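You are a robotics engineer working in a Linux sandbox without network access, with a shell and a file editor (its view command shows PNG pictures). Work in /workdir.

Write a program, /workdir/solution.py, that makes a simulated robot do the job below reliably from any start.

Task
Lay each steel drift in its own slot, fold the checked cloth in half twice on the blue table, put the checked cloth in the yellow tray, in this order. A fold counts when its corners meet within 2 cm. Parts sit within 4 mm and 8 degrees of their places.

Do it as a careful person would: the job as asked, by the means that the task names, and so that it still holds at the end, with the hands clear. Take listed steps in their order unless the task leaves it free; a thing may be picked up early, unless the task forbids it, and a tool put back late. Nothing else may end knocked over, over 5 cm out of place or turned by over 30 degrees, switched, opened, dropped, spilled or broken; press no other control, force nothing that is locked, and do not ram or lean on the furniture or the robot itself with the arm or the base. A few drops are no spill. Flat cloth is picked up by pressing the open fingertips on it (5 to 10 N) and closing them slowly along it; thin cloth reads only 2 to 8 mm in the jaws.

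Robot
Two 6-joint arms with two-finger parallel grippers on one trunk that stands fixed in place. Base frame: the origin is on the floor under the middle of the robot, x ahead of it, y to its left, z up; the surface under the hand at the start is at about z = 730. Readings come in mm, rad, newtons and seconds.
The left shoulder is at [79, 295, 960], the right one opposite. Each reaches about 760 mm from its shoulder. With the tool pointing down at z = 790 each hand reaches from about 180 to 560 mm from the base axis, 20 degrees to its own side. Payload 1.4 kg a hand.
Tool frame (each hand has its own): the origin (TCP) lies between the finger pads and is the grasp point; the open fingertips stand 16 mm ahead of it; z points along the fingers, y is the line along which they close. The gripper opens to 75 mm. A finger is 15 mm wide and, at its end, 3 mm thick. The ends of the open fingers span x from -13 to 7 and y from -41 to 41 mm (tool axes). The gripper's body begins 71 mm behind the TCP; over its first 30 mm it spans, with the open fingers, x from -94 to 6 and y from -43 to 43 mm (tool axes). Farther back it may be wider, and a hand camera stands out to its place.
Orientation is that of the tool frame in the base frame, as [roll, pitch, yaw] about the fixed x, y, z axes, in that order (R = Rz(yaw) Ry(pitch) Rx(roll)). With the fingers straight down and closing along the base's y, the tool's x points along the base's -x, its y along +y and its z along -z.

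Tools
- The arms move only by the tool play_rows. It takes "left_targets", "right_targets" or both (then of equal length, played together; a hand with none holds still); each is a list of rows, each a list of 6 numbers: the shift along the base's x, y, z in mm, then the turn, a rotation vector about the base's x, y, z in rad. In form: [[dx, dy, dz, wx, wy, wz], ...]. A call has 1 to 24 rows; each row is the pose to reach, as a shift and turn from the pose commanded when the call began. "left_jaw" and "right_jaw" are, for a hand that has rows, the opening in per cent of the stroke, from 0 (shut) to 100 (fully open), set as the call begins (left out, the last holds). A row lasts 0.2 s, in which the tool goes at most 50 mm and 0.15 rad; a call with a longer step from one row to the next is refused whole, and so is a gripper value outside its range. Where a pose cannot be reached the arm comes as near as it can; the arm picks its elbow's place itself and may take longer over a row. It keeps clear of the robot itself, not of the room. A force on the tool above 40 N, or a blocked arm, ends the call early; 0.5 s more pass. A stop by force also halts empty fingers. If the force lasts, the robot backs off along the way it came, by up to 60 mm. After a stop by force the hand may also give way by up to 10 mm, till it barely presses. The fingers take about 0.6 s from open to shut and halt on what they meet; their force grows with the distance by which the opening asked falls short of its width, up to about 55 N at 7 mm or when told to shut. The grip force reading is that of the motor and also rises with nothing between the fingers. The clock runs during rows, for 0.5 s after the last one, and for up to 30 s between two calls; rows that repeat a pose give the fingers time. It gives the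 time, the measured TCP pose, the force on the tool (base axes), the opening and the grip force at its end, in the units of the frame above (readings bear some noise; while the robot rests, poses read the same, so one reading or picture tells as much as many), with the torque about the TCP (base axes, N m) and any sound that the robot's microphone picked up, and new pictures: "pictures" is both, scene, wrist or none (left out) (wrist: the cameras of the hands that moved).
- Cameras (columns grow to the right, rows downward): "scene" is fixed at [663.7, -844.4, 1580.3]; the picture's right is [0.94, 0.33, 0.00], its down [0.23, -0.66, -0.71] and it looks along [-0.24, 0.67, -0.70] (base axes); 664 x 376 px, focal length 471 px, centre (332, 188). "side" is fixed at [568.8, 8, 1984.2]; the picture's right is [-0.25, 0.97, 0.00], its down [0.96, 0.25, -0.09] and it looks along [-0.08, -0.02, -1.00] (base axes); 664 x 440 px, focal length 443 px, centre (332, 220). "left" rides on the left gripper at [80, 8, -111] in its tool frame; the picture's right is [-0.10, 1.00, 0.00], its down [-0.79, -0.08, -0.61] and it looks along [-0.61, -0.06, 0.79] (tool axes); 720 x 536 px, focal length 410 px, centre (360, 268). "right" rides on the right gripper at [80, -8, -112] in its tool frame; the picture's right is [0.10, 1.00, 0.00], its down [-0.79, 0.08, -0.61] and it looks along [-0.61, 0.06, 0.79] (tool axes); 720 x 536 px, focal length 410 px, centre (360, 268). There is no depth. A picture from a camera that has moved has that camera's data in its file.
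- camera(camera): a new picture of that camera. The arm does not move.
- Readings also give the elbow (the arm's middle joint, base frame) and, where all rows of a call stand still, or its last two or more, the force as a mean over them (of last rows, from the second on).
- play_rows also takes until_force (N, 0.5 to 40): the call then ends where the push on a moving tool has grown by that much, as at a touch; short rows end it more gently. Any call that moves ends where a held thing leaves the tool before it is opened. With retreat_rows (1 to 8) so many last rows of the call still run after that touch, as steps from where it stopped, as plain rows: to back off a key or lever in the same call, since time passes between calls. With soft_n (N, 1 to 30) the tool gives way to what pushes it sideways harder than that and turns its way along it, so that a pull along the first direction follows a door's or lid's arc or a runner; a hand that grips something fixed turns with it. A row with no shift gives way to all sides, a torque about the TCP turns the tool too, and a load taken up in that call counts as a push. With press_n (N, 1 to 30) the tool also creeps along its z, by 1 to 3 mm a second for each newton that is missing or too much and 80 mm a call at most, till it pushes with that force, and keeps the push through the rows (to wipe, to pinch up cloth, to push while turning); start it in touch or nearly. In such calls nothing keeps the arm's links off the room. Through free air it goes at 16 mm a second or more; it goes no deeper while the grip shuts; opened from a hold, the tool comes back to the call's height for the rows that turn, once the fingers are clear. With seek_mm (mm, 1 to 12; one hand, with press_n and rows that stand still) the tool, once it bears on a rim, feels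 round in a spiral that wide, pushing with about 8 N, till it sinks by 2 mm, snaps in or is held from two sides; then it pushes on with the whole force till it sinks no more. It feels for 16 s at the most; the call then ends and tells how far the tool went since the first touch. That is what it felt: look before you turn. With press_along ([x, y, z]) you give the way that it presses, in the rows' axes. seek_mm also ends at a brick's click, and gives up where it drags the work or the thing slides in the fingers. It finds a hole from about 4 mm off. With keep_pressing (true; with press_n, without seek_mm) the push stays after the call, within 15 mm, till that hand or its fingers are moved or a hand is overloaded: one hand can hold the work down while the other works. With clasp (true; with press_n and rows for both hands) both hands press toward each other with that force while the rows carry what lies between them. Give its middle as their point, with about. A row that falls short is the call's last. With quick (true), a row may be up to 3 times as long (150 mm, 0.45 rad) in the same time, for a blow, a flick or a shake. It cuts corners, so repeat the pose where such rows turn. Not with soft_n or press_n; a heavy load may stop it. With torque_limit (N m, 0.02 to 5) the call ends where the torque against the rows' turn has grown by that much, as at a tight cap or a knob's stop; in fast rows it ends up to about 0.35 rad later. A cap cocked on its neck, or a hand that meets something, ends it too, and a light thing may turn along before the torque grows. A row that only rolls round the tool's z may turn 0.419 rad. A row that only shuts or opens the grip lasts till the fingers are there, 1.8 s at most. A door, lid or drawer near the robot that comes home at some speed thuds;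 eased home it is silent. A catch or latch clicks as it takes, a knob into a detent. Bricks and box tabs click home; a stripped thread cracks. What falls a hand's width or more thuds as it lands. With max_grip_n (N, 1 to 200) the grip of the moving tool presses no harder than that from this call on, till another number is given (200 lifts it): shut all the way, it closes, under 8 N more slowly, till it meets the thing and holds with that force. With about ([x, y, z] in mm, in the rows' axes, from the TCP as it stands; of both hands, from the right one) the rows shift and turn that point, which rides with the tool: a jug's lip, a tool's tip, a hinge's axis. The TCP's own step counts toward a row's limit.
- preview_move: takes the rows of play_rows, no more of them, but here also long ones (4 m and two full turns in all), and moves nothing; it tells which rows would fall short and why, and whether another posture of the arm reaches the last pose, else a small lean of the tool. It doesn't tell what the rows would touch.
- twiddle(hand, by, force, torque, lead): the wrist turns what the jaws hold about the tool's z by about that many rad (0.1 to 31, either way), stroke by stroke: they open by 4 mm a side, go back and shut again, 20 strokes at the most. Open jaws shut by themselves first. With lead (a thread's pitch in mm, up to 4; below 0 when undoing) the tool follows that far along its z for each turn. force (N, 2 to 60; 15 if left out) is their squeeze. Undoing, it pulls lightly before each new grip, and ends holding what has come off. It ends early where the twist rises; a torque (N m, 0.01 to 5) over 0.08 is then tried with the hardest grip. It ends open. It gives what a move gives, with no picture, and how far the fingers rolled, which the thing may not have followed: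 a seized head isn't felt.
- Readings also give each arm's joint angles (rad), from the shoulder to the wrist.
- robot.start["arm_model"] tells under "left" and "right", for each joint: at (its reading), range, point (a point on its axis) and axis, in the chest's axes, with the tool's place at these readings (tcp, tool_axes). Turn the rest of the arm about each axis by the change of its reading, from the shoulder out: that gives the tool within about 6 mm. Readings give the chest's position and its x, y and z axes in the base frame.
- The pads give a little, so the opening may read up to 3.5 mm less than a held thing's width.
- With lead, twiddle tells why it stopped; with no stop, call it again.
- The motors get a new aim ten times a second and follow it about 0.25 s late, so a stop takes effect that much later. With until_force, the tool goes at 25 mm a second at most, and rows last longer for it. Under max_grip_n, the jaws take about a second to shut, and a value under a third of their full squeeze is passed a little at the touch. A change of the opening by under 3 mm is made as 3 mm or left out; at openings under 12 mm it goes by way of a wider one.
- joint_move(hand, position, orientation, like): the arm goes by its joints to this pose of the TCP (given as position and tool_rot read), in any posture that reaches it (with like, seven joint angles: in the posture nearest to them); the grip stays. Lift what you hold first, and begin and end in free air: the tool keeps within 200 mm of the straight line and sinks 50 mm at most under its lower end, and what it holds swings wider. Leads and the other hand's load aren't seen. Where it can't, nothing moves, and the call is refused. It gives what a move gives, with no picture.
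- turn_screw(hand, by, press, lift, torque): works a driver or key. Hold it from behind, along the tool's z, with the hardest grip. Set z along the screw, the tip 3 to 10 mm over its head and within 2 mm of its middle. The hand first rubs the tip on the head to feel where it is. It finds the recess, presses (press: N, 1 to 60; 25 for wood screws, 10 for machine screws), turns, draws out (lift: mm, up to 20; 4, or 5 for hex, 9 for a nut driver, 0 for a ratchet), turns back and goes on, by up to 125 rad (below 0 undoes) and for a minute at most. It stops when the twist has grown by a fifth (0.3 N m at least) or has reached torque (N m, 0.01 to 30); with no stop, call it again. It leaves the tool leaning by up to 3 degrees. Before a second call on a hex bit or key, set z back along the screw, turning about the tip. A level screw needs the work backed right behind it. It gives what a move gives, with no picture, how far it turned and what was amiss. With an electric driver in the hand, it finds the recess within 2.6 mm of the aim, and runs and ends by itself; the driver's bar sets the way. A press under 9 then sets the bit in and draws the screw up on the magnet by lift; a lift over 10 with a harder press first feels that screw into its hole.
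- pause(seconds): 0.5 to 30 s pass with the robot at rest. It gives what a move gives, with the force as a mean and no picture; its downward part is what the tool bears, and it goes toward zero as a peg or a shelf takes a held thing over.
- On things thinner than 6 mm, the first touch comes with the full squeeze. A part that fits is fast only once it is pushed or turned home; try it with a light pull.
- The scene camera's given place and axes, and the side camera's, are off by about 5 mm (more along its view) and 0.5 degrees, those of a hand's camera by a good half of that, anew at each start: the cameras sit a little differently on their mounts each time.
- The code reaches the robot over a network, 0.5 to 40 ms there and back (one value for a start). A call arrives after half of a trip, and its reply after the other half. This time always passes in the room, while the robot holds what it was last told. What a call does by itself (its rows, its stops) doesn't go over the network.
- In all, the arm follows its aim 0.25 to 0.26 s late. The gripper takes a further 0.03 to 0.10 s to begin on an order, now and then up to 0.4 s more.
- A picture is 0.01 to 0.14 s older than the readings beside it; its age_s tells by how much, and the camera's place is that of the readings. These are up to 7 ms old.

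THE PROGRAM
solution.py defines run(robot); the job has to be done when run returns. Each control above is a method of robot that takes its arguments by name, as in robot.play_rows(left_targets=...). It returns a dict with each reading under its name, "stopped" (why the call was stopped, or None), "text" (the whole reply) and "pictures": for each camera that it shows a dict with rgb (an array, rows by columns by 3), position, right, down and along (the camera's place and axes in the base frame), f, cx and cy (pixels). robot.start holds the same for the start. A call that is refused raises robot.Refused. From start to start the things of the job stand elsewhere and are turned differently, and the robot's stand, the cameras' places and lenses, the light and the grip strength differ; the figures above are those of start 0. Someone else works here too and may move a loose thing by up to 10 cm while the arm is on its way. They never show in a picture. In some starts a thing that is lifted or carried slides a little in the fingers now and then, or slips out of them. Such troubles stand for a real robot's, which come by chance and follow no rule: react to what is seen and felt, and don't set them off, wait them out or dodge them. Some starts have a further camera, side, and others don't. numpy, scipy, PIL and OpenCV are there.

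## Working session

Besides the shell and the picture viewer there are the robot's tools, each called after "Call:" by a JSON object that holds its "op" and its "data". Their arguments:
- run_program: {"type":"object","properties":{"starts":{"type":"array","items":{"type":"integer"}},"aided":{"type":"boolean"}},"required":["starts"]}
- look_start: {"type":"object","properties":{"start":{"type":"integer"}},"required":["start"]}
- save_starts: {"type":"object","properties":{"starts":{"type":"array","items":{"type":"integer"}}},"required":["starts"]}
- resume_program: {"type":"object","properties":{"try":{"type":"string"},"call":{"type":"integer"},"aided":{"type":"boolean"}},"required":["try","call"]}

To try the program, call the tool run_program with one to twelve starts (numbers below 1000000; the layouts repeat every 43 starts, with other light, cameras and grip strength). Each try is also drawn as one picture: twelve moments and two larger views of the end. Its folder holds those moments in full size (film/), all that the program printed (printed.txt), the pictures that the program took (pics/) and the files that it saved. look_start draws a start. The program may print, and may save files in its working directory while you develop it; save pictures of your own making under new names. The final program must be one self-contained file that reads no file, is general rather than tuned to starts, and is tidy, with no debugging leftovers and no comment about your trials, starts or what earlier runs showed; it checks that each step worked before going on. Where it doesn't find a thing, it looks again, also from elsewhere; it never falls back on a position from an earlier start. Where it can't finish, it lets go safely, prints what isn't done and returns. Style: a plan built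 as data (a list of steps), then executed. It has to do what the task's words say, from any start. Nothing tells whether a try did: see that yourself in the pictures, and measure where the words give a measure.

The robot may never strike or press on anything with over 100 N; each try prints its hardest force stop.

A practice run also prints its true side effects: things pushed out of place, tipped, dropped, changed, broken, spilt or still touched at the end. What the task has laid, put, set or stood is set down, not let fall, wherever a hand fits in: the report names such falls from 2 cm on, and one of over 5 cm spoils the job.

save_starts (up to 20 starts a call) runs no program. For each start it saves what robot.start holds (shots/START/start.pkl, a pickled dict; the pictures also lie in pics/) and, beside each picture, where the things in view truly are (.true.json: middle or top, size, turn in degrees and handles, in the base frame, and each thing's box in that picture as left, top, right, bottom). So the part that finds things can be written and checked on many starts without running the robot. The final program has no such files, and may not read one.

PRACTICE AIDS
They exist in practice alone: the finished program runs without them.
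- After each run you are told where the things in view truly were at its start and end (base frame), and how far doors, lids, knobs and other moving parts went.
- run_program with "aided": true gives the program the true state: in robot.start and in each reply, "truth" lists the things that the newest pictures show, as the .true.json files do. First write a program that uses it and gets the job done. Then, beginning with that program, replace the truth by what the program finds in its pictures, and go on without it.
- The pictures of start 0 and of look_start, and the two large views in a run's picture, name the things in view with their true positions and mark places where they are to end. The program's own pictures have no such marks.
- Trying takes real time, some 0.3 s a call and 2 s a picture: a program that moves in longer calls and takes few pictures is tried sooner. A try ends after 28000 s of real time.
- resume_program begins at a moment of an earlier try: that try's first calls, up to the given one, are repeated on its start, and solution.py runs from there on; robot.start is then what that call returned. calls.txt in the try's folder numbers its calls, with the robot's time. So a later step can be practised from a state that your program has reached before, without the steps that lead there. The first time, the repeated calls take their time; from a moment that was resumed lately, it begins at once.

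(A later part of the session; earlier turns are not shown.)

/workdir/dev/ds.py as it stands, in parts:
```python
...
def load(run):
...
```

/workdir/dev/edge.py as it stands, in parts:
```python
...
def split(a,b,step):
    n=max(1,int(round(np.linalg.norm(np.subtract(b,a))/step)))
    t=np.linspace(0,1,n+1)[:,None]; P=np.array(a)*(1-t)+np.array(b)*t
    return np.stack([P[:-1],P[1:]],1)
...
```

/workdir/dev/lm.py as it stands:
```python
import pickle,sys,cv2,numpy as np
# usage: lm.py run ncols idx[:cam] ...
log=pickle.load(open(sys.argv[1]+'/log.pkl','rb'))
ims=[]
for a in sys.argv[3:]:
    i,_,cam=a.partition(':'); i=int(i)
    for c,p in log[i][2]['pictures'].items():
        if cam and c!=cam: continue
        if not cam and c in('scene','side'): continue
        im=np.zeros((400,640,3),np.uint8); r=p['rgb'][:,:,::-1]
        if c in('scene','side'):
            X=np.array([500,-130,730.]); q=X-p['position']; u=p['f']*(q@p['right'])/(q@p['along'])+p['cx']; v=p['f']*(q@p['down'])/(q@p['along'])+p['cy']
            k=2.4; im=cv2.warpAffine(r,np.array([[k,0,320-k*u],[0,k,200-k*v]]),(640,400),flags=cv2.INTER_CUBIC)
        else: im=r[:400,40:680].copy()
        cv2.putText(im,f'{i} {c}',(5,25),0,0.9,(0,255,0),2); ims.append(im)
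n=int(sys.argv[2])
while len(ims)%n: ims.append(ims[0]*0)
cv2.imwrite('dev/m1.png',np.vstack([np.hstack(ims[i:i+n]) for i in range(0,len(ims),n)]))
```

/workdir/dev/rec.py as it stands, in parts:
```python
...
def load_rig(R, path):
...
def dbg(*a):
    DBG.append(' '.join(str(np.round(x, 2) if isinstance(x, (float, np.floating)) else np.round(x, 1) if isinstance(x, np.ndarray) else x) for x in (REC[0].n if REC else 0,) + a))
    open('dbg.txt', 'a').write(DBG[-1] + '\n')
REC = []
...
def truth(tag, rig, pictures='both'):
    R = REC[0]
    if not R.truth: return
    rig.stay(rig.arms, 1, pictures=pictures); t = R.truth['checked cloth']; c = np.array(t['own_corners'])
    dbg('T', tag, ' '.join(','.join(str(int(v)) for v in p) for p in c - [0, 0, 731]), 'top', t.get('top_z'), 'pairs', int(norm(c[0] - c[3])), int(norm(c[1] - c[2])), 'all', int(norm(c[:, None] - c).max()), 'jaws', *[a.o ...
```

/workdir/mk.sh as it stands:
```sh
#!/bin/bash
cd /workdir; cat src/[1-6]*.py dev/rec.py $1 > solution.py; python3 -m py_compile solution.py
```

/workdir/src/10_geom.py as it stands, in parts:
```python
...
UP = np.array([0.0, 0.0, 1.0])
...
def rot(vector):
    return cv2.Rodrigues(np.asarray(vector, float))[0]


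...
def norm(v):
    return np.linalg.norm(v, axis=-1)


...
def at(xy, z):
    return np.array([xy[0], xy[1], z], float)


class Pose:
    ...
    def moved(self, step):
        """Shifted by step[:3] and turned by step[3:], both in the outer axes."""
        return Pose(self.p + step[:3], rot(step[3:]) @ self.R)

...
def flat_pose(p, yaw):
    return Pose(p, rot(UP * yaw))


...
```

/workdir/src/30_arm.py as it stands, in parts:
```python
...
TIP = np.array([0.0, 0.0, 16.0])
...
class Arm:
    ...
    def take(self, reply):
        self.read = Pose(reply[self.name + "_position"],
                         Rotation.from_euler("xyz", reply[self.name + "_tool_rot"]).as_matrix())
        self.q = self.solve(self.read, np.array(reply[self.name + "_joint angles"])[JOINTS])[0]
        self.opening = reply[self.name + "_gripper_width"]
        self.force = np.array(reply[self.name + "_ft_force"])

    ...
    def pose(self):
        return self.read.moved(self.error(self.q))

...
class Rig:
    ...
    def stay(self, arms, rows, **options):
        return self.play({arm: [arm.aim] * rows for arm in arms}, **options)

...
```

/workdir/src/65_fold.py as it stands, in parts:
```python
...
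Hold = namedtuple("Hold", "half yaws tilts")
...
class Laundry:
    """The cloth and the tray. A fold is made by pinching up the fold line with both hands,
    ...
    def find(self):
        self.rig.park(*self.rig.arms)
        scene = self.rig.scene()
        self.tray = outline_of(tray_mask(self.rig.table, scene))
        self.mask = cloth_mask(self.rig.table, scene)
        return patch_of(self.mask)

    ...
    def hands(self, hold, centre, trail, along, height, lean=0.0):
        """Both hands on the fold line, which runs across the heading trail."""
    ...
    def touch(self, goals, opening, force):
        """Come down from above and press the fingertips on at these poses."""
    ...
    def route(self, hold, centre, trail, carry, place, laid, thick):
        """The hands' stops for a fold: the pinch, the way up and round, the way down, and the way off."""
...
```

Call:
{"op": "run_program", "data": {"starts": [3,20,37,12,0,14,15,1], "aided": true}}

```text
start 3: the program crashed; ended at 408 s after 221 calls; force stops 0; side effects: none; picture: runs/025_start3/film.png
truly, at the start (base frame, mm): long drift middle [367.0, 248.0, 738.0], turned 93.0 degrees; medium drift middle [320.0, 302.0, 738.0], turned -84.0 degrees; short drift middle [415.0, 275.0, 738.0], turned -85.0 degrees; stubby drift middle [533.0, 467.0, 738.0], turned -60.0 degrees; tiny drift middle [438.0, 168.0, 738.0], turned -88.0 degrees; checked cloth middle [435.0, -31.0, 731.0], its own corners [[257.0, 101.0, 731.0], [307.0, -211.0, 731.0], [617.0, -162.0, 731.0], [568.0, 150.0, 731.0]], 100% lying open; blue table top [545.0, 35.0, 730.0], turned -90.0 degrees; yellow tray top [479.0, -329.0, 734.0], turned -90.0 degrees; yellow tray middle [479.0, -329.0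, 745.0], turned -90.0 degrees
truly, at the end (base frame, mm): long drift middle [579.0, 386.0, 754.0], turned 0.0 degrees; medium drift middle [579.0, 338.0, 754.0], turned 0.0 degrees; short drift middle [579.0, 291.0, 754.0], turned 0.0 degrees; stubby drift middle [601.0, 498.0, 738.0], turned -58.0 degrees; tiny drift middle [579.0, 194.0, 754.0], turned 0.0 degrees; checked cloth middle [435.0, -31.0, 731.0], its own corners [[257.0, 101.0, 731.0], [307.0, -211.0, 731.0], [617.0, -162.0, 731.0], [568.0, 150.0, 731.0]], 100% lying open; blue table top [545.0, 35.0, 730.0], turned -90.0 degrees; yellow tray top [479.0, -329.0, 734.0], turned -90.0 degrees; yellow tray middle [479.0, -329.0, 745.0], turned -90.0 degrees
Traceback (most recent call last):
  File "solution.py", line 1492, in run
    try: go(R)
         ~~^^^
  File "solution.py", line 1504, in go
    for d in DRIFTS[::-1]: B.lay(d, insist)
                           ~~~~~^^^^^^^^^^^
  File "solution.py", line 1228, in lay
    raise trouble
  File "solution.py", line 1221, in lay
    if self.attempt(drift, insist):
       ~~~~~~~~~~~~^^^^^^^^^^^^^^^
  File "solution.py", line 1205, in attempt
    self.turn_round(seen)
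    ~~~~~~~~~~~~~~~^^^^^^
  File "solution.py", line 1120, in turn_round
    raise Trouble(f"the {drift.name} drift is out of reach")
<run_path>.Trouble: the stubby drift is out of reach

start 20: the program ran to its end; ended at 362 s after 202 calls; force stops 0; side effects: none; picture: runs/025_start20/film.png
truly, at the start (base frame, mm): long drift middle [435.0, 348.0, 738.0], turned -90.0 degrees; medium drift middle [336.0, 382.0, 738.0], turned -89.0 degrees; short drift middle [396.0, 190.0, 738.0], turned 171.0 degrees; stubby drift middle [479.0, 509.0, 738.0], turned 40.0 degrees; tiny drift middle [482.0, 251.0, 738.0], turned 84.0 degrees; checked cloth middle [485.0, 15.0, 731.0], its own corners [[312.0, 153.0, 731.0], [350.0, -160.0, 731.0], [662.0, -123.0, 731.0], [625.0, 191.0, 731.0]], 100% lying open; blue table top [545.0, 85.0, 730.0], turned -90.0 degrees; yellow tray top [602.0, -293.0, 734.0], turned -91.0 degrees
truly, at the end (base frame, mm): long drift middle [579.0, 435.0, 754.0], turned 0.0 degrees; medium drift middle [579.0, 388.0, 754.0], turned 1.0 degrees; short drift middle [579.0, 340.0, 754.0], turned -180.0 degrees; stubby drift middle [579.0, 292.0, 754.0], turned 0.0 degrees; tiny drift middle [579.0, 243.0, 754.0], turned 0.0 degrees; checked cloth middle [421.0, 29.0, 746.0], its own corners [[502.0, 9.0, 731.0], [479.0, 1.0, 737.0], [473.0, -33.0, 743.0], [486.0, -23.0, 731.0]], 24% lying open; blue table top [545.0, 85.0, 730.0], turned -90.0 degrees; yellow tray top [602.0, -293.0, 734.0], turned -91.0 degrees; yellow tray middle [602.0, -293.0, 745.0], turned -91.0 degrees

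start 37: the program ran to its end; ended at 408 s after 216 calls; force stops 0; side effects: none; picture: runs/025_start37/film.png
truly, at the start (base frame, mm): long drift middle [307.0, 204.0, 738.0], turned -99.0 degrees; medium drift middle [254.0, 330.0, 738.0], turned -92.0 degrees; short drift middle [357.0, 181.0, 738.0], turned -93.0 degrees; stubby drift middle [358.0, 428.0, 738.0], turned 146.0 degrees; tiny drift middle [397.0, 316.0, 738.0], turned -91.0 degrees; checked cloth middle [402.0, -37.0, 731.0], its own corners [[225.0, 96.0, 731.0], [272.0, -216.0, 731.0], [583.0, -170.0, 731.0], [536.0, 142.0, 731.0]], 100% lying open; blue table top [495.0, 35.0, 730.0], turned -90.0 degrees; yellow tray top [476.0, -342.0, 734.0], turned -84.0 degrees
truly, at the end (base frame, mm): long drift middle [529.0, 386.0, 754.0], turned 0.0 degrees; medium drift middle [529.0, 338.0, 754.0], turned 0.0 degrees; short drift middle [529.0, 291.0, 754.0], turned 0.0 degrees; stubby drift middle [529.0, 241.0, 754.0], turned 179.0 degrees; tiny drift middle [529.0, 195.0, 754.0], turned 0.0 degrees; checked cloth middle [420.0, -27.0, 737.0], its own corners [[480.0, 36.0, 753.0], [527.0, 6.0, 731.0], [478.0, 53.0, 737.0], [479.0, 53.0, 731.0]], 27% lying open; blue table top [495.0, 35.0, 730.0], turned -90.0 degrees; yellow tray top [476.0, -342.0, 734.0], turned -84.0 degrees; yellow tray middle [476.0, -342.0, 745.0], turned -84.0 degrees
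  REACH 61
  REACH 62
  REACH 63
  REACH 64
  REACH 65
  REACH 66
  REACH 67
  REACH 68
  REACH 69
  REACH 70
  REACH 71
  REACH 72
  REACH 73
  REACH 74
  REACH 75
  REACH 76
  REACH 77
  REACH 78
  REACH 79
  REACH 80
  REACH 81
  REACH 82
  REACH 83
  REACH 84
  REACH 85
  REACH 86
  REACH 87
  REACH 88
  REACH 89

start 12: the program ran to its end; ended at 413 s after 202 calls; force stops 0; side effects: none; picture: runs/025_start12/film.png
truly, at the start (base frame, mm): long drift middle [437.0, 168.0, 738.0], turned -92.0 degrees; medium drift middle [354.0, 342.0, 738.0], turned -85.0 degrees; short drift middle [444.0, 367.0, 738.0], turned -108.0 degrees; stubby drift middle [500.0, 348.0, 738.0], turned 96.0 degrees; tiny drift middle [512.0, 120.0, 738.0], turned -132.0 degrees; checked cloth middle [602.0, -88.0, 731.0], its own corners [[433.0, 55.0, 731.0], [459.0, -252.0, 731.0], [774.0, -231.0, 731.0], [747.0, 83.0, 731.0]], 100% lying open; blue table top [595.0, -15.0, 730.0], turned -90.0 degrees; yellow tray top [562.0, -370.0, 734.0], turned -92.0 degrees; yellow tray middle [562.0, -370.0, 745.0], turned -92.0 degrees
truly, at the end (base frame, mm): long drift middle [629.0, 336.0, 754.0], turned 0.0 degrees; medium drift middle [629.0, 287.0, 754.0], turned -179.0 degrees; short drift middle [629.0, 240.0, 754.0], turned 180.0 degrees; stubby drift middle [629.0, 191.0, 754.0], turned 0.0 degrees; tiny drift middle [629.0, 144.0, 754.0], turned 0.0 degrees; checked cloth middle [434.0, -40.0, 743.0], its own corners [[447.0, -43.0, 731.0], [514.0, -23.0, 734.0], [508.0, 31.0, 731.0], [415.0, 4.0, 731.0]], 24% lying open; blue table top [595.0, -15.0, 730.0], turned -90.0 degrees; yellow tray top [562.0, -370.0, 734.0], turned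 -92.0 degrees; yellow tray middle [562.0, -370.0, 745.0], turned -92.0 degrees
truly, parts that move: door turns from 0 (shut) to 100 (open) degrees: 0 at the start, 0 to 0 on the way, 0 at the end

start 0: the program ran to its end; ended at 355 s after 207 calls; force stops 0; side effects: none; picture: runs/025_start0/film.png
truly, at the start (base frame, mm): long drift middle [384.0, 187.0, 738.0], turned 103.0 degrees; medium drift middle [362.0, 377.0, 738.0], turned -97.0 degrees; short drift middle [303.0, 168.0, 738.0], turned 123.0 degrees; stubby drift middle [432.0, 330.0, 738.0], turned -136.0 degrees; tiny drift middle [458.0, 145.0, 738.0], turned -45.0 degrees; checked cloth middle [493.0, -95.0, 731.0], its own corners [[316.0, 38.0, 731.0], [361.0, -270.0, 731.0], [673.0, -228.0, 731.0], [628.0, 84.0, 731.0]], 100% lying open; blue table top [545.0, -15.0, 730.0], turned -90.0 degrees; yellow tray top [422.0, -390.0, 734.0], turned -96.0 degrees; yellow tray middle [422.0, -390.0, 745.0], turned -96.0 degrees
truly, at the end (base frame, mm): long drift middle [579.0, 336.0, 754.0], turned -180.0 degrees; medium drift middle [579.0, 288.0, 754.0], turned -180.0 degrees; short drift middle [580.0, 240.0, 754.0], turned 180.0 degrees; stubby drift middle [579.0, 192.0, 754.0], turned 180.0 degrees; tiny drift middle [579.0, 145.0, 754.0], turned 0.0 degrees; checked cloth middle [412.0, -28.0, 739.0], its own corners [[488.0, 41.0, 734.0], [500.0, 23.0, 731.0], [499.0, 38.0, 741.0], [420.0, 64.0, 731.0]], 27% lying open; blue table top [545.0, -15.0, 730.0], turned -90.0 degrees; yellow tray top [422.0, -390.0, 734.0], turned -96.0 degrees; yellow tray middle [422.0, -390.0, 745.0], turned -96.0 degrees

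start 14: the program ran to its end; ended at 321 s after 185 calls; force stops 0; side effects: none; picture: runs/025_start14/film.png
truly, at the start (base frame, mm): long drift middle [292.0, 326.0, 738.0], turned -84.0 degrees; medium drift middle [240.0, 157.0, 738.0], turned -91.0 degrees; short drift middle [402.0, 254.0, 738.0], turned -83.0 degrees; stubby drift middle [400.0, 408.0, 738.0], turned 25.0 degrees; tiny drift middle [241.0, 299.0, 738.0], turned 101.0 degrees; checked cloth middle [441.0, -49.0, 731.0], its own corners [[266.0, 87.0, 731.0], [308.0, -225.0, 731.0], [619.0, -184.0, 731.0], [579.0, 128.0, 731.0]], 100% lying open; blue table top [495.0, 35.0, 730.0], turned -90.0 degrees; yellow tray top [374.0, -344.0, 734.0], turned -95.0 degrees; yellow tray middle [374.0, -344.0, 745.0], turned -95.0 degrees
truly, at the end (base frame, mm): long drift middle [529.0, 385.0, 754.0], turned 0.0 degrees; medium drift middle [529.0, 337.0, 754.0], turned 0.0 degrees; short drift middle [529.0, 290.0, 754.0], turned -1.0 degrees; stubby drift middle [529.0, 242.0, 754.0], turned 0.0 degrees; tiny drift middle [529.0, 193.0, 754.0], turned 0.0 degrees; checked cloth middle [435.0, -38.0, 739.0], its own corners [[504.0, -36.0, 731.0], [503.0, -40.0, 732.0], [502.0, 34.0, 731.0], [433.0, 7.0, 731.0]], 27% lying open; blue table top [495.0, 35.0, 730.0], turned -90.0 degrees; yellow tray top [374.0, -344.0, 734.0], turned -95.0 degrees; yellow tray middle [374.0, -344.0, 745.0], turned -95.0 degrees
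  REACH 156

start 15: the program crashed; ended at 383 s after 202 calls; force stops 0; side effects: none; picture: runs/025_start15/film.png
truly, at the start (base frame, mm): long drift middle [309.0, 207.0, 738.0], turned -90.0 degrees; medium drift middle [432.0, 151.0, 738.0], turned 84.0 degrees; short drift middle [485.0, 90.0, 738.0], turned -90.0 degrees; stubby drift middle [552.0, 370.0, 738.0], turned -169.0 degrees; tiny drift middle [386.0, 50.0, 738.0], turned -167.0 degrees; checked cloth middle [574.0, -138.0, 731.0], its own corners [[404.0, 4.0, 731.0], [435.0, -310.0, 731.0], [747.0, -280.0, 731.0], [718.0, 34.0, 731.0]], 100% lying open; blue table top [595.0, -65.0, 730.0], turned -90.0 degrees; yellow tray top [439.0, -448.0, 734.0], turned -93.0 degrees; yellow tray middle [439.0, -448.0, 745.0], turned -93.0 degrees
truly, at the end (base frame, mm): long drift middle [629.0, 285.0, 754.0], turned 0.0 degrees; medium drift middle [629.0, 238.0, 754.0], turned 0.0 degrees; short drift middle [629.0, 189.0, 754.0], turned 0.0 degrees; stubby drift middle [502.0, 399.0, 738.0], turned -170.0 degrees; tiny drift middle [629.0, 94.0, 754.0], turned 180.0 degrees; checked cloth middle [574.0, -138.0, 731.0], its own corners [[404.0, 4.0, 731.0], [435.0, -310.0, 731.0], [747.0, -280.0, 731.0], [718.0, 34.0, 731.0]], 100% lying open; blue table top [595.0, -65.0, 730.0], turned -90.0 degrees; yellow tray top [439.0, -448.0, 734.0], turned -93.0 degrees; yellow tray middle [439.0, -448.0, 745.0], turned -93.0 degrees
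truly, parts that move: door turns from 0 (shut) to 100 (open) degrees: 0 at the start, 0 to 0 on the way, 0 at the end
Traceback (most recent call last):
  File "solution.py", line 1492, in run
    try: go(R)
         ~~^^^
  File "solution.py", line 1504, in go
    for d in DRIFTS[::-1]: B.lay(d, insist)
                           ~~~~~^^^^^^^^^^^
  File "solution.py", line 1228, in lay
    raise trouble
  File "solution.py", line 1221, in lay
    if self.attempt(drift, insist):
       ~~~~~~~~~~~~^^^^^^^^^^^^^^^
  File "solution.py", line 1205, in attempt
    self.turn_round(seen)
    ~~~~~~~~~~~~~~~^^^^^^
  File "solution.py", line 1120, in turn_round
    raise Trouble(f"the {drift.name} drift is out of reach")
<run_path>.Trouble: the stubby drift is out of reach

start 1: the program ran to its end; ended at 352 s after 200 calls; force stops 0; side effects: none; picture: runs/025_start1/film.png
truly, at the start (base frame, mm): long drift middle [380.0, 444.0, 738.0], turned -85.0 degrees; medium drift middle [303.0, 175.0, 738.0], turned 106.0 degrees; short drift middle [384.0, 268.0, 738.0], turned -103.0 degrees; stubby drift middle [452.0, 263.0, 738.0], turned 90.0 degrees; tiny drift middle [380.0, 159.0, 738.0], turned 161.0 degrees; checked cloth middle [485.0, -35.0, 731.0], its own corners [[312.0, 103.0, 731.0], [350.0, -210.0, 731.0], [662.0, -173.0, 731.0], [625.0, 141.0, 731.0]], 100% lying open; blue table top [545.0, 35.0, 730.0], turned -90.0 degrees; yellow tray top [429.0, -353.0, 734.0], turned -86.0 degrees; yellow tray middle [429.0, -353.0, 745.0], turned -86.0 degrees
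truly, at the end (base frame, mm): long drift middle [579.0, 385.0, 754.0], turned -180.0 degrees; medium drift middle [579.0, 338.0, 754.0], turned 180.0 degrees; short drift middle [579.0, 290.0, 754.0], turned 0.0 degrees; stubby drift middle [579.0, 241.0, 754.0], turned 0.0 degrees; tiny drift middle [579.0, 193.0, 754.0], turned -179.0 degrees; checked cloth middle [415.0, -44.0, 739.0], its own corners [[500.0, 4.0, 731.0], [531.0, -99.0, 732.0], [492.0, 53.0, 731.0], [466.0, 31.0, 732.0]], 32% lying open; blue table top [545.0, 35.0, 730.0], turned -90.0 degrees; yellow tray top [429.0, -353.0, 734.0], turned -86.0 degrees; yellow tray middle [429.0, -353.0, 745.0], turned -86.0 degrees
  STOP 188 stopped in row 1 (left hand): the held thing left the tool; the commanded pose is now the measured one
```

```bash
cd /workdir && for r in runs/025_*; do echo $r $(grep ' V ' $r/dbg.txt | cut -c1-90 | tr -d "'"); grep -E ' (T (fold1|hanging|fold2)|strip) ' $r/dbg.txt | cut -c1-150;  grep ' T pinched' $r/dbg.txt | tail -1; done
```

```text
runs/025_start0 0 V 7 {W2: 75, F2: 14, G2: 60, slow: 0, bias: 0, half2: 64}
168 strip [450. -10.] 1.05
181 T hanging 354,140,30 624,-20,34 642,-2,42 377,172,32 top 916.0 pairs 39 26 all 321 jaws 2.2 2.2
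187 T fold1 322,85,0 593,-73,0 619,-45,0 347,120,0 top 744.0 pairs 43 38 all 324 jaws 20.1 20.1
201 T hanging 547,4,23 550,23,31 569,48,44 488,43,63 top 921.0 pairs 81 33 all 83 jaws 3.1 2.2
207 T fold2 488,41,3 500,23,0 499,38,10 420,64,0 top 758.0 pairs 71 18 all 89 jaws 26.4 26.4
197 T pinched 348,71,0 571,-69,0 589,-29,0 376,104,0 top 756.0 pairs 43 43 all 263 jaws 10.2 2.5
runs/025_start1 0 V 2 {W2: 75, F2: 10, G2: 60, slow: 1, bias: 0, half2: 64}
157 strip [450. -10.] 1.05
168 T hanging 362,155,27 593,-26,51 639,5,41 374,177,31 top 914.0 pairs 25 56 all 316 jaws 2.0 2.4
174 T fold1 323,82,0 587,-70,0 590,-70,0 339,121,0 top 754.0 pairs 42 3 all 315 jaws 20.1 20.4
194 T hanging 544,-14,4 573,-61,0 576,49,30 526,22,23 top 911.0 pairs 44 114 all 114 jaws 2.4 2.4
200 T fold2 500,4,0 531,-99,1 492,53,0 466,31,1 top 771.0 pairs 43 156 all 156 jaws 26.2 26.2
190 T pinched 321,54,0 588,-74,0 597,-20,0 350,96,0 top 761.0 pairs 51 54 all 296 jaws 2.4 2.4
runs/025_start12 0 V 1 {W2: 75, F2: 7, G2: 15, slow: 0, bias: 0, half2: 64}
164 strip [460. -10.] 1.05
177 T hanging 381,145,26 661,-2,24 671,6,32 405,176,29 top 913.0 pairs 39 15 all 321 jaws 2.1 2.4
183 T fold1 350,87,0 629,-31,0 646,-38,2 373,124,0 top 747.0 pairs 43 18 all 321 jaws 20.1 20.4
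196 T hanging 541,0,0 577,-32,24 584,1,35 553,40,42 top 912.0 pairs 59 35 all 78 jaws 3.0 3.9
202 T fold2 447,-43,0 514,-23,3 508,31,0 415,4,0 top 770.0 pairs 56 54 all 102 jaws 26.1 25.8
192 T pinched 360,67,0 612,-15,0 611,0,0 409,107,0 top 757.0 pairs 63 15 all 265 jaws 5.1 4.2
runs/025_start14 0 V 6 {W2: 65, F2: 7, G2: 25, slow: 1, bias: 0, half2: 64}
142 strip [430. -10.] 1.05
153 T hanging 340,138,28 617,-15,31 627,-2,37 362,171,32 top 916.0 pairs 39 17 all 319 jaws 2.1 2.7
160 T fold1 306,84,0 577,-78,0 602,-44,0 329,121,0 top 743.0 pairs 43 42 all 322 jaws 20.1 19.8
179 T hanging 535,-38,0 518,-38,0 565,38,30 526,32,24 top 919.0 pairs 74 94 all 94 jaws 2.4 3.3
185 T fold2 504,-36,0 503,-40,1 502,34,0 433,7,0 top 767.0 pairs 83 74 all 84 jaws 26.4 26.1
175 T pinched 307,72,0 568,-68,0 586,-27,0 349,110,0 top 756.0 pairs 56 44 all 296 jaws 2.4 3.3
runs/025_start15 0 V 4 {W2: 75, F2: 10, G2: 20, slow: 0, bias: 0, half2: 64}
runs/025_start20 0 V 5 {W2: 75, F2: 7, G2: 7, slow: 0, bias: 0, half2: 64}
164 strip [440.  10.] -1.05
177 T hanging 611,31,35 350,-146,30 353,-157,37 627,3,34 top 919.0 pairs 32 13 all 319 jaws 2.9 2.2
183 T fold1 583,86,0 320,-87,0 341,-125,0 608,51,0 top 735.0 pairs 43 43 all 321 jaws 19.8 20.2
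196 T hanging 526,15,0 511,-8,2 538,-43,26 562,-34,40 top 916.0 pairs 72 50 all 72 jaws 4.0 2.5
202 T fold2 502,9,0 479,1,6 473,-33,12 486,-23,0 top 772.0 pairs 35 35 all 52 jaws 25.9 26.6
192 T pinched 568,78,0 359,-90,0 392,-120,0 586,36,0 top 758.0 pairs 45 44 all 268 jaws 6.5 3.6
runs/025_start3 0 V 3 {W2: 75, F2: 5, G2: 15, slow: 1, bias: 0, half2: 64}
runs/025_start37 0 V 0 {W2: 75, F2: 7, G2: 60, slow: 0, bias: 0, half2: 64}
179 strip [430. -10.] 1.05
190 T hanging 336,146,30 616,-4,27 621,0,36 358,177,31 top 915.0 pairs 38 11 all 320 jaws 2.8 2.2
196 T fold1 307,89,0 577,-73,0 602,-34,0 327,126,0 top 745.0 pairs 42 46 all 319 jaws 19.6 20.2
210 T hanging 570,21,45 548,-4,7 559,68,71 549,47,44 top 921.0 pairs 33 96 all 96 jaws 2.5 4.5
216 T fold2 480,36,22 527,6,0 478,53,6 479,53,0 top 763.0 pairs 27 68 all 68 jaws 26.3 25.8
206 T pinched 341,77,0 557,-85,0 565,7,0 363,111,0 top 760.0 pairs 40 92 all 275 jaws 2.5 5.3
```

```bash
cd /workdir && grep -E 'done|board' runs/025_start{14,1,0}/dbg.txt; cat >> dev/rec.py <<'E'
def resume(R, run, name):
    rig = load_rig(R, f'/workdir/runs/{run}/{name}.pkl'); l = [l for l in open(f'/workdir/runs/{run}/dbg.txt') if ' board ' in l][0]
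    v = np.array(re.findall(r'[-\d.]+', l.split('board')[1]), float); R.truth.setdefault('x', 0)
    open('dbg.txt', 'a').write(l); return rig, Laundry(rig, flat_pose(v[:3], v[3]))
def corners(rig, N, t):
    rig.stay(rig.arms, 1, pictures='scene'); c = np.array(REC[0].truth['checked cloth']['own_corners']) - at(N, 731)
    return (c @ rot(UP * t)).round().astype(int)
E
cat > dev/e18.py <<'E'
def go(R):
    rig, C = resume(R, '025_start14', 'rig2'); cloth = C.find(); N = np.array([430, -10]); t = np.radians(60)
    hold = Hold(132, [-np.pi / 2] * 2, (.2, .15))
    r = C.route(hold, cloth.centre, cloth.yaw, hold, N, t, 0); C.touch(r.pinch, 55, 7); rig.stay(rig.arms, 8, jaw=0, max_grip_n=60)
    C.go(r.up, pace=15, hold=3)
    P = dict(old=[(100, 135, .5), (65, 120, .5), (-5, 60, .5)], flat=[(105, 158, .5), (80, 145, .5), (45, 128, .5), (15, 108, .5), (-20, 65, .5)],
             flatter=[(105, 150, .5), (40, 130, .5), (-10, 105, .5), (-35, 55, .5)])
    for name, half, tilts, pace in [('old', 132, (.2, .15), 15), ('flat', 132, (.2, .15), 15), ('flatter', 132, (.2, .15), 15), ('flat', 132, (.2, .15), 35), ('flat', 137, (.2, .15), 15), ('flat', 126, (.2, .15), 15),
                                    ('flat', 132, (0, .35), 15), ('flat', 132, (.4, 0), 15), ('old', 132, (.4, 0), 15)]:
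        h = Hold(half, [-np.pi / 2] * 2, tilts)
        C.go([C.hands(h, N, t, 105, 168, .5)], pace=15, hold=3); a = corners(rig, N, t)
        C.go([C.hands(h, N, t, *row) for row in P[name] + [(-60, 14, .45), (-80, 12, .45)]], pace=pace); b = corners(rig, N, t)
        print(R.n, name, half, tilts, pace, 'hang s', a[:, 0], 'z', a[:, 2], 'laid', b[:, 0], 'd', (b[3] - b[0])[:2], (b[2] - b[1])[:2])
        C.go([C.hands(h, N, t, *row) for row in [(-20, 65, .5), (60, 165, .5)]], pace=15)
E
./mk.sh dev/e18.py
```

```text
runs/025_start14/dbg.txt:26 board [527.6 292.3 746. ] 0.0
runs/025_start14/dbg.txt:140 done
runs/025_start1/dbg.txt:26 board [590.6 284.2 746. ] -0.01
runs/025_start1/dbg.txt:146 done
runs/025_start0/dbg.txt:26 board [583.2 237.4 746. ] -0.0
runs/025_start0/dbg.txt:157 done
```

Call:
{"op": "resume_program", "data": {"try": "025_start14", "call": 140, "aided": true}}

```text
start 14: the program crashed; ended at 306 s after 31 calls; force stops 0; side effects: wiper is still touched; picture: runs/026_start14/film.png
truly, at the start (base frame, mm): long drift middle [292.0, 326.0, 738.0], turned -84.0 degrees; medium drift middle [240.0, 157.0, 738.0], turned -91.0 degrees; short drift middle [402.0, 254.0, 738.0], turned -83.0 degrees; stubby drift middle [400.0, 408.0, 738.0], turned 25.0 degrees; tiny drift middle [241.0, 299.0, 738.0], turned 101.0 degrees; checked cloth middle [441.0, -49.0, 731.0], its own corners [[266.0, 87.0, 731.0], [308.0, -225.0, 731.0], [619.0, -184.0, 731.0], [579.0, 128.0, 731.0]], 100% lying open; blue table top [495.0, 35.0, 730.0], turned -90.0 degrees; yellow tray top [374.0, -344.0, 734.0], turned -95.0 degrees; yellow tray middle [374.0, -344.0, 745.0], turned -95.0 degrees
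truly, at the end (base frame, mm): long drift middle [529.0, 385.0, 754.0], turned 0.0 degrees; medium drift middle [529.0, 337.0, 754.0], turned 0.0 degrees; short drift middle [529.0, 290.0, 754.0], turned -1.0 degrees; stubby drift middle [529.0, 242.0, 754.0], turned 0.0 degrees; tiny drift middle [529.0, 193.0, 754.0], turned 0.0 degrees; checked cloth middle [493.0, 77.0, 838.0], its own corners [[358.0, 145.0, 758.0], [610.0, -26.0, 779.0], [629.0, 0.0, 766.0], [366.0, 172.0, 768.0]], 14% lying open; blue table top [495.0, 35.0, 730.0], turned -90.0 degrees; yellow tray top [374.0, -344.0, 734.0], turned -95.0 degrees; yellow tray middle [374.0, -344.0, 745.0], turned -95.0 degrees
13 old 132 (0.2, 0.15) 15 hang s [101  77 106 124] z [26 49 39 36] laid [16  9 53 56] d [40 12] [44  0]
18 flat 132 (0.2, 0.15) 15 hang s [ 98  91 107 124] z [26 47 39 35] laid [17  8 53 57] d [40 12] [45  1]
23 flatter 132 (0.2, 0.15) 15 hang s [ 97  86 107 123] z [27 49 41 35] laid [17  9 51 59] d [42 11] [42 -6]
28 flat 132 (0.2, 0.15) 35 hang s [ 95  84 103 127] z [27 50 39 36] laid [16  9 52 56] d [40 11] [43 -2]
Traceback (most recent call last):
  File "solution.py", line 1492, in run
    try: go(R)
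         ~~^^^
  File "solution.py", line 1518, in go
    C.go([C.hands(h, N, t, *row) for row in P[name] + [(-60, 14, .45), (-80, 12, .45)]], pace=pace); b = corners(rig, N, t)
          ~~~~~~~^^^^^^^^^^^^^^^
  File "solution.py", line 1349, in hands
    raise Trouble(f"the cloth is out of the {arm.name} arm's reach")
<run_path>.Trouble: the cloth is out of the left arm's reach
```

```bash
cd /workdir && python3 dev/lm.py runs/025_start14 3 151:scene 153:scene 160:scene 153:left 153:right 151:right; python3 - <<'E'
import pickle
log=pickle.load(open('/workdir/runs/025_start14/log.pkl','rb'))
print([(i,list(log[i][2]['pictures'])) for i in range(146,162) if log[i][2]['pictures']])
import cv2
im=cv2.imread('/workdir/dev/m1.png'); cv2.imwrite('/workdir/dev/m1.png',cv2.resize(im,None,fx=.75,fy=.75,interpolation=cv2.INTER_AREA))
E
```

```text
[(148, ['scene', 'right', 'left']), (150, ['scene', 'right', 'left']), (153, ['scene', 'right', 'left']), (159, ['scene']), (160, ['scene', 'right', 'left'])]
```

View /workdir/dev/m1.png

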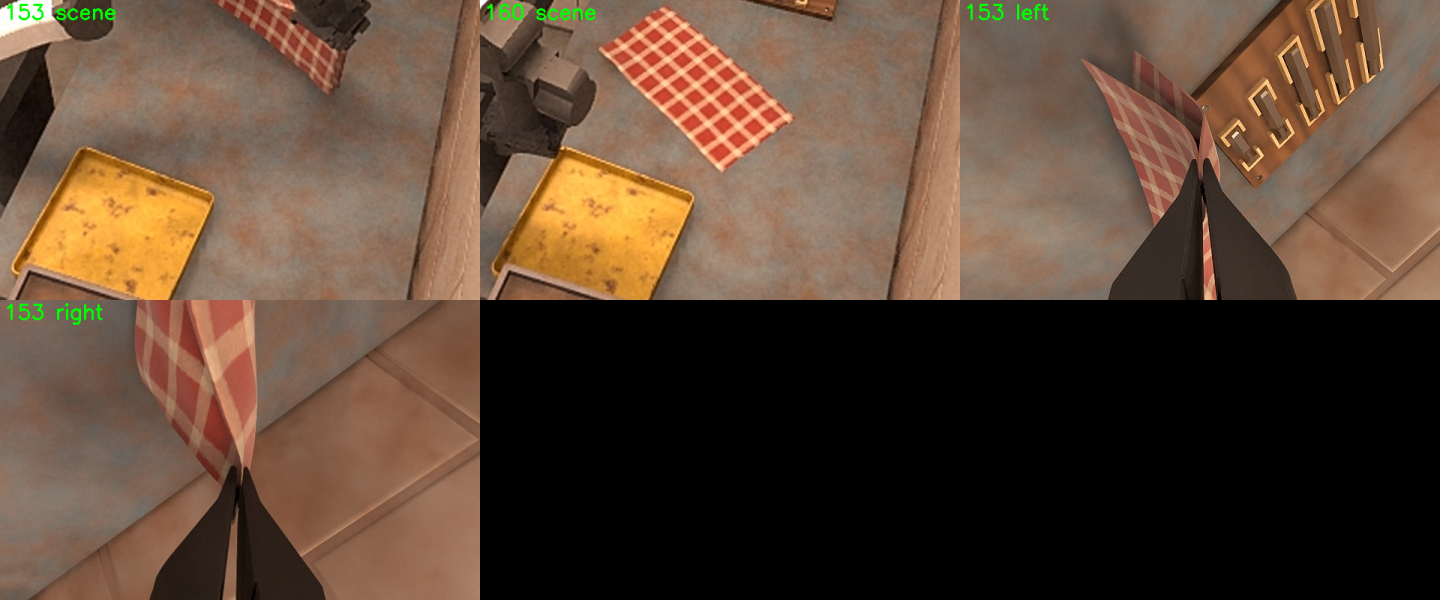

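```bash
cd /workdir && cat > dev/e18.py <<'E'
def go(R):
    rig, C = resume(R, '025_start14', 'rig2'); cloth = C.find(); N = np.array([440, 0]); t = np.radians(60)
    hold = Hold(132, [-np.pi / 2] * 2, (.2, .15))
    r = C.route(hold, cloth.centre, cloth.yaw, hold, N, t, 0); C.touch(r.pinch, 55, 7); rig.stay(rig.arms, 8, jaw=0, max_grip_n=60)
    C.go(r.up, pace=15, hold=3)
    P = dict(old=[(100, 135, .5), (65, 120, .5), (-5, 60, .5)], flat=[(100, 156, .5), (80, 145, .5), (45, 128, .5), (15, 108, .5), (-20, 65, .5)],
             flatter=[(100, 150, .5), (40, 130, .5), (-10, 105, .5), (-35, 55, .5)])
    for name, half, tilts, pace in [('flat', 132, (.2, .15), 15), ('flat', 136, (.2, .15), 15), ('flat', 140, (.2, .15), 15), ('old', 140, (.2, .15), 15), ('flat', 145, (.2, .15), 15), ('flat', 138, (0, .35), 15), ('flat', 138, (.4, 0), 15), ('flat', 124, (.2, .15), 15), ('flat', 136, (.2, .15), 15)]:
      try:
        h = Hold(half, [-np.pi / 2] * 2, tilts)
        C.go([C.hands(h, N, t, 100, 168, .5)], pace=15, hold=3); a = corners(rig, N, t); sp = norm(rig.left.pose(TIP) - rig.right.pose(TIP)) / 2
        C.go([C.hands(h, N, t, *row) for row in P[name] + [(-60, 14, .45), (-80, 12, .45)]], pace=pace); b = corners(rig, N, t)
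        print(R.n, name, half, round(sp), tilts, pace, 'hang s', a[:, 0], 'z', a[:, 2], 'laid', b[:, 0], 'd', (b[3] - b[0])[:2], (b[2] - b[1])[:2], R.truth['checked cloth']['lies_open'])
        C.go([C.hands(h, N, t, *row) for row in [(-20, 65, .5), (60, 165, .5)]], pace=15)
      except Trouble as e: print(e)
E
./mk.sh dev/e18.py
```

```text
(no output)
```

Call:
{"op": "resume_program", "data": {"try": "025_start14", "call": 140, "aided": true}}

```text
start 14: the program ran to its end; ended at 359 s after 54 calls; force stops 0; side effects: wiper is still touched; picture: runs/027_start14/film.png
truly, at the start (base frame, mm): long drift middle [292.0, 326.0, 738.0], turned -84.0 degrees; medium drift middle [240.0, 157.0, 738.0], turned -91.0 degrees; short drift middle [402.0, 254.0, 738.0], turned -83.0 degrees; stubby drift middle [400.0, 408.0, 738.0], turned 25.0 degrees; tiny drift middle [241.0, 299.0, 738.0], turned 101.0 degrees; checked cloth middle [441.0, -49.0, 731.0], its own corners [[266.0, 87.0, 731.0], [308.0, -225.0, 731.0], [619.0, -184.0, 731.0], [579.0, 128.0, 731.0]], 100% lying open; blue table top [495.0, 35.0, 730.0], turned -90.0 degrees; yellow tray top [374.0, -344.0, 734.0], turned -95.0 degrees; yellow tray middle [374.0, -344.0, 745.0], turned -95.0 degrees
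truly, at the end (base frame, mm): long drift middle [529.0, 385.0, 754.0], turned 0.0 degrees; medium drift middle [529.0, 337.0, 754.0], turned 0.0 degrees; short drift middle [529.0, 290.0, 754.0], turned -1.0 degrees; stubby drift middle [529.0, 242.0, 754.0], turned 0.0 degrees; tiny drift middle [529.0, 193.0, 754.0], turned 0.0 degrees; checked cloth middle [479.0, 48.0, 830.0], its own corners [[340.0, 120.0, 747.0], [617.0, -33.0, 760.0], [634.0, -5.0, 770.0], [346.0, 126.0, 755.0]], 15% lying open; blue table top [495.0, 35.0, 730.0], turned -90.0 degrees; yellow tray top [374.0, -344.0, 734.0], turned -95.0 degrees; yellow tray middle [374.0, -344.0, 745.0], turned -95.0 degrees
13 flat 132 132 (0.2, 0.15) 15 hang s [ 95  98 127 119] z [28 18 28 36] laid [30 51 55 55] d [25  2] [ 4 -3] 0.5
  REACH 17
  REACH 18
19 flat 136 134 (0.2, 0.15) 15 hang s [101 101 138 115] z [28 16 29 35] laid [70 51 54 75] d [ 5 -3] [ 3 -3] 0.51
24 flat 140 138 (0.2, 0.15) 15 hang s [ 94 102 136 115] z [24 32 44 31] laid [50 50 54 53] d [3 0] [ 4 -1] 0.49
29 old 140 138 (0.2, 0.15) 15 hang s [101  97 129 114] z [25 17 29 32] laid [15 50 57 55] d [40  5] [ 7 -2] 0.49
34 flat 145 140 (0.2, 0.15) 15 hang s [ 96 108 134 115] z [25 34 44 32] laid [50 52 56 53] d [3 1] [ 4 -3] 0.49
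39 flat 138 138 (0, 0.35) 15 hang s [ 71  94 103 110] z [26 28 36 28] laid [55 52 53 56] d [1 1] [ 1 -2] 0.51
the cloth is out of the left arm's reach
46 flat 124 125 (0.2, 0.15) 15 hang s [109 100 101 125] z [26 23 32 35] laid [51 50 52 53] d [ 2 -3] [ 2 -3] 0.49
  REACH 50
  REACH 51
  REACH 52
53 flat 136 136 (0.2, 0.15) 15 hang s [ 98 101 107 116] z [23 34 43 32] laid [74 47 49 79] d [ 5 -3] [ 2 -3] 0.51
```

```bash
cd /workdir && cat > dev/e18.py <<'E'
def go(R):
    rig, C = resume(R, '025_start14', 'rig2'); cloth = C.find(); N = np.array([430, -10]); t = np.radians(60)
    hold = Hold(132, [-np.pi / 2] * 2, (.2, .15))
    r = C.route(hold, cloth.centre, cloth.yaw, hold, N, t, 0); C.touch(r.pinch, 55, 7); rig.stay(rig.arms, 8, jaw=0, max_grip_n=60)
    C.go(r.up, pace=15, hold=3); N = np.array([435, -3])
    P = dict(old=[(105, 168), (100, 135), (65, 120), (-5, 60)], flat=[(100, 168), (100, 156), (80, 145), (45, 128), (15, 108), (-20, 65)],
             swing=[(20, 168), (62, 166), (104, 160), (75, 128), (42, 100), (8, 72), (-26, 44)],
             swing1=[(60, 166), (104, 160), (75, 128), (42, 100), (8, 72), (-26, 44)],
             fast=[(104, 160), (72, 130), (40, 100), (8, 72), (-26, 44)])
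    for name, half in [('old', 130), ('swing', 130), ('old', 130), ('swing1', 130), ('old', 130), ('fast', 130), ('old', 130), ('flat', 138), ('old', 130), ('swing', 138), ('swing', 126), ('swing', 132), ('fast', 126), ('swing1', 126)]:
      try:
        h = Hold(half, [-np.pi / 2] * 2, (.2, .15)); rows = [C.hands(h, N, t, *row, .45) for row in P[name] + [(-58, 16), (-78, 12)]]
        C.go(rows[:1], pace=15, hold=3); a = corners(rig, N, t); sp = norm(rig.left.pose(TIP) - rig.right.pose(TIP)) / 2
        C.go(rows[1:], pace=15 if name in ('old', 'flat') else 48); b = corners(rig, N, t)
        print(R.n, name, half, len(R.log[-2][1]['left_targets']), 'hang s', a[:, 0], 'z', a[:, 2], 'laid', b[:, 0], 'd', (b[3] - b[0])[:2], (b[2] - b[1])[:2], R.truth['checked cloth']['lies_open'])
        C.go([C.hands(h, N, t, *row) for row in [(-20, 65, .45), (40, 165, .45)]], pace=15)
      except Trouble as e: print(e)
E
./mk.sh dev/e18.py
```

```text
(no output)
```

Call:
{"op": "resume_program", "data": {"try": "025_start14", "call": 140, "aided": true}}

```text
start 14: the program ran to its end; ended at 404 s after 81 calls; force stops 0; side effects: wiper is still touched; picture: runs/028_start14/film.png
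truly, at the start (base frame, mm): long drift middle [292.0, 326.0, 738.0], turned -84.0 degrees; medium drift middle [240.0, 157.0, 738.0], turned -91.0 degrees; short drift middle [402.0, 254.0, 738.0], turned -83.0 degrees; stubby drift middle [400.0, 408.0, 738.0], turned 25.0 degrees; tiny drift middle [241.0, 299.0, 738.0], turned 101.0 degrees; checked cloth middle [441.0, -49.0, 731.0], its own corners [[266.0, 87.0, 731.0], [308.0, -225.0, 731.0], [619.0, -184.0, 731.0], [579.0, 128.0, 731.0]], 100% lying open; blue table top [495.0, 35.0, 730.0], turned -90.0 degrees; yellow tray top [374.0, -344.0, 734.0], turned -95.0 degrees; yellow tray middle [374.0, -344.0, 745.0], turned -95.0 degrees
truly, at the end (base frame, mm): long drift middle [529.0, 385.0, 754.0], turned 0.0 degrees; medium drift middle [529.0, 337.0, 754.0], turned 0.0 degrees; short drift middle [529.0, 290.0, 754.0], turned -1.0 degrees; stubby drift middle [529.0, 242.0, 754.0], turned 0.0 degrees; tiny drift middle [529.0, 193.0, 754.0], turned 0.0 degrees; checked cloth middle [464.0, 32.0, 825.0], its own corners [[331.0, 118.0, 755.0], [604.0, -35.0, 757.0], [614.0, -32.0, 766.0], [341.0, 123.0, 762.0]], 21% lying open; blue table top [495.0, 35.0, 730.0], turned -90.0 degrees; yellow tray top [374.0, -344.0, 734.0], turned -95.0 degrees; yellow tray middle [374.0, -344.0, 745.0], turned -95.0 degrees
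15 old 130 22 hang s [ 97  99 109 128] z [30 29 39 37] laid [57 55 57 60] d [ 3 -6] [ 2 -4] 0.5
20 swing 130 12 hang s [12 10 38 26] z [28 21 29 36] laid [58 55 57 60] d [ 2 -5] [ 2 -4] 0.5
25 old 130 21 hang s [104 100 118 115] z [27 22 32 35] laid [57 55 56 61] d [ 4 -4] [ 1 -5] 0.5
30 swing1 130 10 hang s [63 60 80 73] z [25 27 35 33] laid [58 55 57 60] d [ 2 -4] [ 2 -2] 0.51
35 old 130 21 hang s [105 108 128 116] z [27 27 38 35] laid [56 55 57 60] d [ 4 -6] [ 2 -3] 0.51
40 fast 130 8 hang s [107 107 126 116] z [20 19 29 26] laid [56 55 57 60] d [ 4 -5] [ 2 -3] 0.51
45 old 130 21 hang s [102 112 127 115] z [29 17 28 36] laid [56 56 58 59] d [ 3 -6] [ 2 -5] 0.51
50 flat 138 21 hang s [106 106 113 118] z [27 20 30 35] laid [58 55 60 59] d [ 1 -3] [ 5 -3] 0.5
55 old 130 21 hang s [108 108 116 125] z [27 26 36 35] laid [56 56 58 59] d [ 3 -6] [ 2 -5] 0.51
60 swing 138 12 hang s [19 21 26 34] z [29 23 31 37] laid [57 58 57 60] d [ 3 -9] [-1 -2] 0.5
65 swing 126 12 hang s [14 18 28 35] z [28 25 35 36] laid [56 55 57 58] d [ 2 -6] [ 2 -5] 0.5
70 swing 132 12 hang s [18 18 32 34] z [28 20 29 35] laid [60 56 58 61] d [ 1 -5] [ 2 -4] 0.51
75 fast 126 8 hang s [100  94 109 120] z [20 19 31 28] laid [54 55 57 59] d [ 5 -6] [ 2 -6] 0.5
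80 swing1 126 10 hang s [63 64 76 72] z [27 26 35 34] laid [56 56 56 59] d [ 3 -6] [ 0 -6] 0.5
```

```bash
cd /workdir && cat >> dev/rec.py <<'E'
def catch_up(rig, run, first, last):
    log = pickle.load(open(f'/workdir/runs/{run}/log.pkl', 'rb'))
    for n, k, o in log[first + 1:last + 1]:
        if n != 'play_rows': continue
        for a in rig.arms:
            a.take(o)
            if a.name + '_targets' in k: a.aim = a.read if o['stopped'] or 'out of reach' in o['text'] else a.aim.moved(np.array(k[a.name + '_targets'][-1]))
E
cat > dev/e18.py <<'E'
def go(R):
    rig, C = resume(R, '025_start14', 'rig2'); catch_up(rig, '025_start14', 140, 153); N = np.array([430, -10]); t = np.radians(60)
    P = dict(old=[(105, 168), (100, 135), (65, 120), (-5, 60)], flat=[(100, 168), (100, 156), (80, 145), (45, 128), (15, 108), (-20, 65)],
             swing=[(20, 168), (62, 166), (104, 160), (75, 128), (42, 100), (8, 72), (-26, 44)],
             swing1=[(60, 166), (104, 160), (75, 128), (42, 100), (8, 72), (-26, 44)],
             fast=[(104, 160), (72, 130), (40, 100), (8, 72), (-26, 44)])
    for name, half in [('old', 132), ('old', 132), ('fast', 132), ('old', 132), ('swing1', 132), ('old', 132), ('swing', 132), ('old', 132), ('flat', 138), ('old', 132), ('swing', 138), ('old', 132)]:
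      try:
        h = Hold(half, [-np.pi / 2] * 2, (.1, .25)); rows = [C.hands(h, N, t, *row, .5) for row in P[name] + [(-58, 16), (-78, 12)]]
        C.go(rows[:1], pace=15, hold=3); a = corners(rig, N, t); sp = norm(rig.left.pose(TIP) - rig.right.pose(TIP)) / 2
        C.go(rows[1:], pace=15 if name in ('old', 'flat') else 48); b = corners(rig, N, t)
        print(R.n, name, half, round(sp), 'hang s', a[:, 0], 'z', a[:, 2], 'laid', b[:, 0], 'd', (b[3] - b[0])[:2], (b[2] - b[1])[:2], R.truth['checked cloth']['lies_open'])
        C.go([C.hands(h, N, t, *row) for row in [(-20, 65, .45), (40, 165, .45)]], pace=15)
      except Trouble as e: print(e)
E
./mk.sh dev/e18.py
```

```text
(no output)
```

Call:
{"op": "resume_program", "data": {"try": "025_start14", "call": 153, "aided": true}}

```text
start 14: the program ran to its end; ended at 392 s after 60 calls; force stops 0; side effects: wiper is still touched; picture: runs/029_start14/film.png
truly, at the start (base frame, mm): long drift middle [292.0, 326.0, 738.0], turned -84.0 degrees; medium drift middle [240.0, 157.0, 738.0], turned -91.0 degrees; short drift middle [402.0, 254.0, 738.0], turned -83.0 degrees; stubby drift middle [400.0, 408.0, 738.0], turned 25.0 degrees; tiny drift middle [241.0, 299.0, 738.0], turned 101.0 degrees; checked cloth middle [441.0, -49.0, 731.0], its own corners [[266.0, 87.0, 731.0], [308.0, -225.0, 731.0], [619.0, -184.0, 731.0], [579.0, 128.0, 731.0]], 100% lying open; blue table top [495.0, 35.0, 730.0], turned -90.0 degrees; yellow tray top [374.0, -344.0, 734.0], turned -95.0 degrees; yellow tray middle [374.0, -344.0, 745.0], turned -95.0 degrees
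truly, at the end (base frame, mm): long drift middle [529.0, 385.0, 754.0], turned 0.0 degrees; medium drift middle [529.0, 337.0, 754.0], turned 0.0 degrees; short drift middle [529.0, 290.0, 754.0], turned -1.0 degrees; stubby drift middle [529.0, 242.0, 754.0], turned 0.0 degrees; tiny drift middle [529.0, 193.0, 754.0], turned 0.0 degrees; checked cloth middle [457.0, 23.0, 825.0], its own corners [[305.0, 77.0, 757.0], [578.0, -80.0, 762.0], [597.0, -57.0, 763.0], [332.0, 119.0, 759.0]], 19% lying open; blue table top [495.0, 35.0, 730.0], turned -90.0 degrees; yellow tray top [374.0, -344.0, 734.0], turned -95.0 degrees; yellow tray middle [374.0, -344.0, 745.0], turned -95.0 degrees
4 old 132 131 hang s [ 82  90 104 122] z [29 32 38 33] laid [19 17 58 61] d [42 -1] [41 -5] 0.5
9 old 132 132 hang s [ 80  81 103 122] z [30 34 37 32] laid [18 15 57 61] d [43  0] [42 -6] 0.5
14 fast 132 133 hang s [ 80  81 105 121] z [22 25 28 24] laid [18 16 56 61] d [43  0] [40 -7] 0.51
19 old 132 133 hang s [ 80  81 103 117] z [30 34 36 32] laid [17 15 56 60] d [43 -1] [41 -6] 0.51
24 swing1 132 132 hang s [35 36 58 76] z [30 28 31 33] laid [18 16 56 60] d [42 -2] [40 -7] 0.5
29 old 132 132 hang s [ 80  79 101 118] z [29 24 27 32] laid [18 16 58 60] d [42 -2] [42 -6] 0.51
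34 swing 132 133 hang s [-10  -8  12  33] z [31 30 33 32] laid [18 15 56 60] d [42 -2] [41 -6] 0.51
39 old 132 132 hang s [ 79  81 103 116] z [30 34 37 31] laid [18 17 58 60] d [42 -2] [41 -6] 0.5
44 flat 138 138 hang s [ 79  77 105 116] z [29 30 33 31] laid [20 16 57 61] d [41 -2] [41 -4] 0.51
49 old 132 133 hang s [ 75  81 103 120] z [30 33 36 31] laid [17 16 57 60] d [43 -2] [41 -5] 0.51
54 swing 138 138 hang s [-7 -8 20 34] z [30 30 31 30] laid [19 18 57 61] d [42 -2] [39 -5] 0.51
59 old 132 132 hang s [ 74  83 102 120] z [31 33 36 32] laid [18 16 58 60] d [42 -2] [42 -6] 0.51
```

```bash
cd /workdir && cat > dev/e18.py <<'E'
def go(R):
    rig, C = resume(R, '025_start14', 'rig2'); catch_up(rig, '025_start14', 140, 153); N = np.array([430, -10]); t = np.radians(60)
    h = Hold(132, [-np.pi / 2] * 2, (.1, .25))
    for row in [(105, 168), (100, 145), (90, 135), (75, 125), (55, 110), (20, 80), (-58, 16), (-20, 65), (20, 120), (40, 168)]:
        C.go([C.hands(h, N, t, *row, .5)], pace=15); a = corners(rig, N, t); rig.stay(rig.arms, 1, pictures='both')
        print(R.n, row, 's', a[:, 0], 'z', a[:, 2])
E
./mk.sh dev/e18.py
```

```text
(no output)
```

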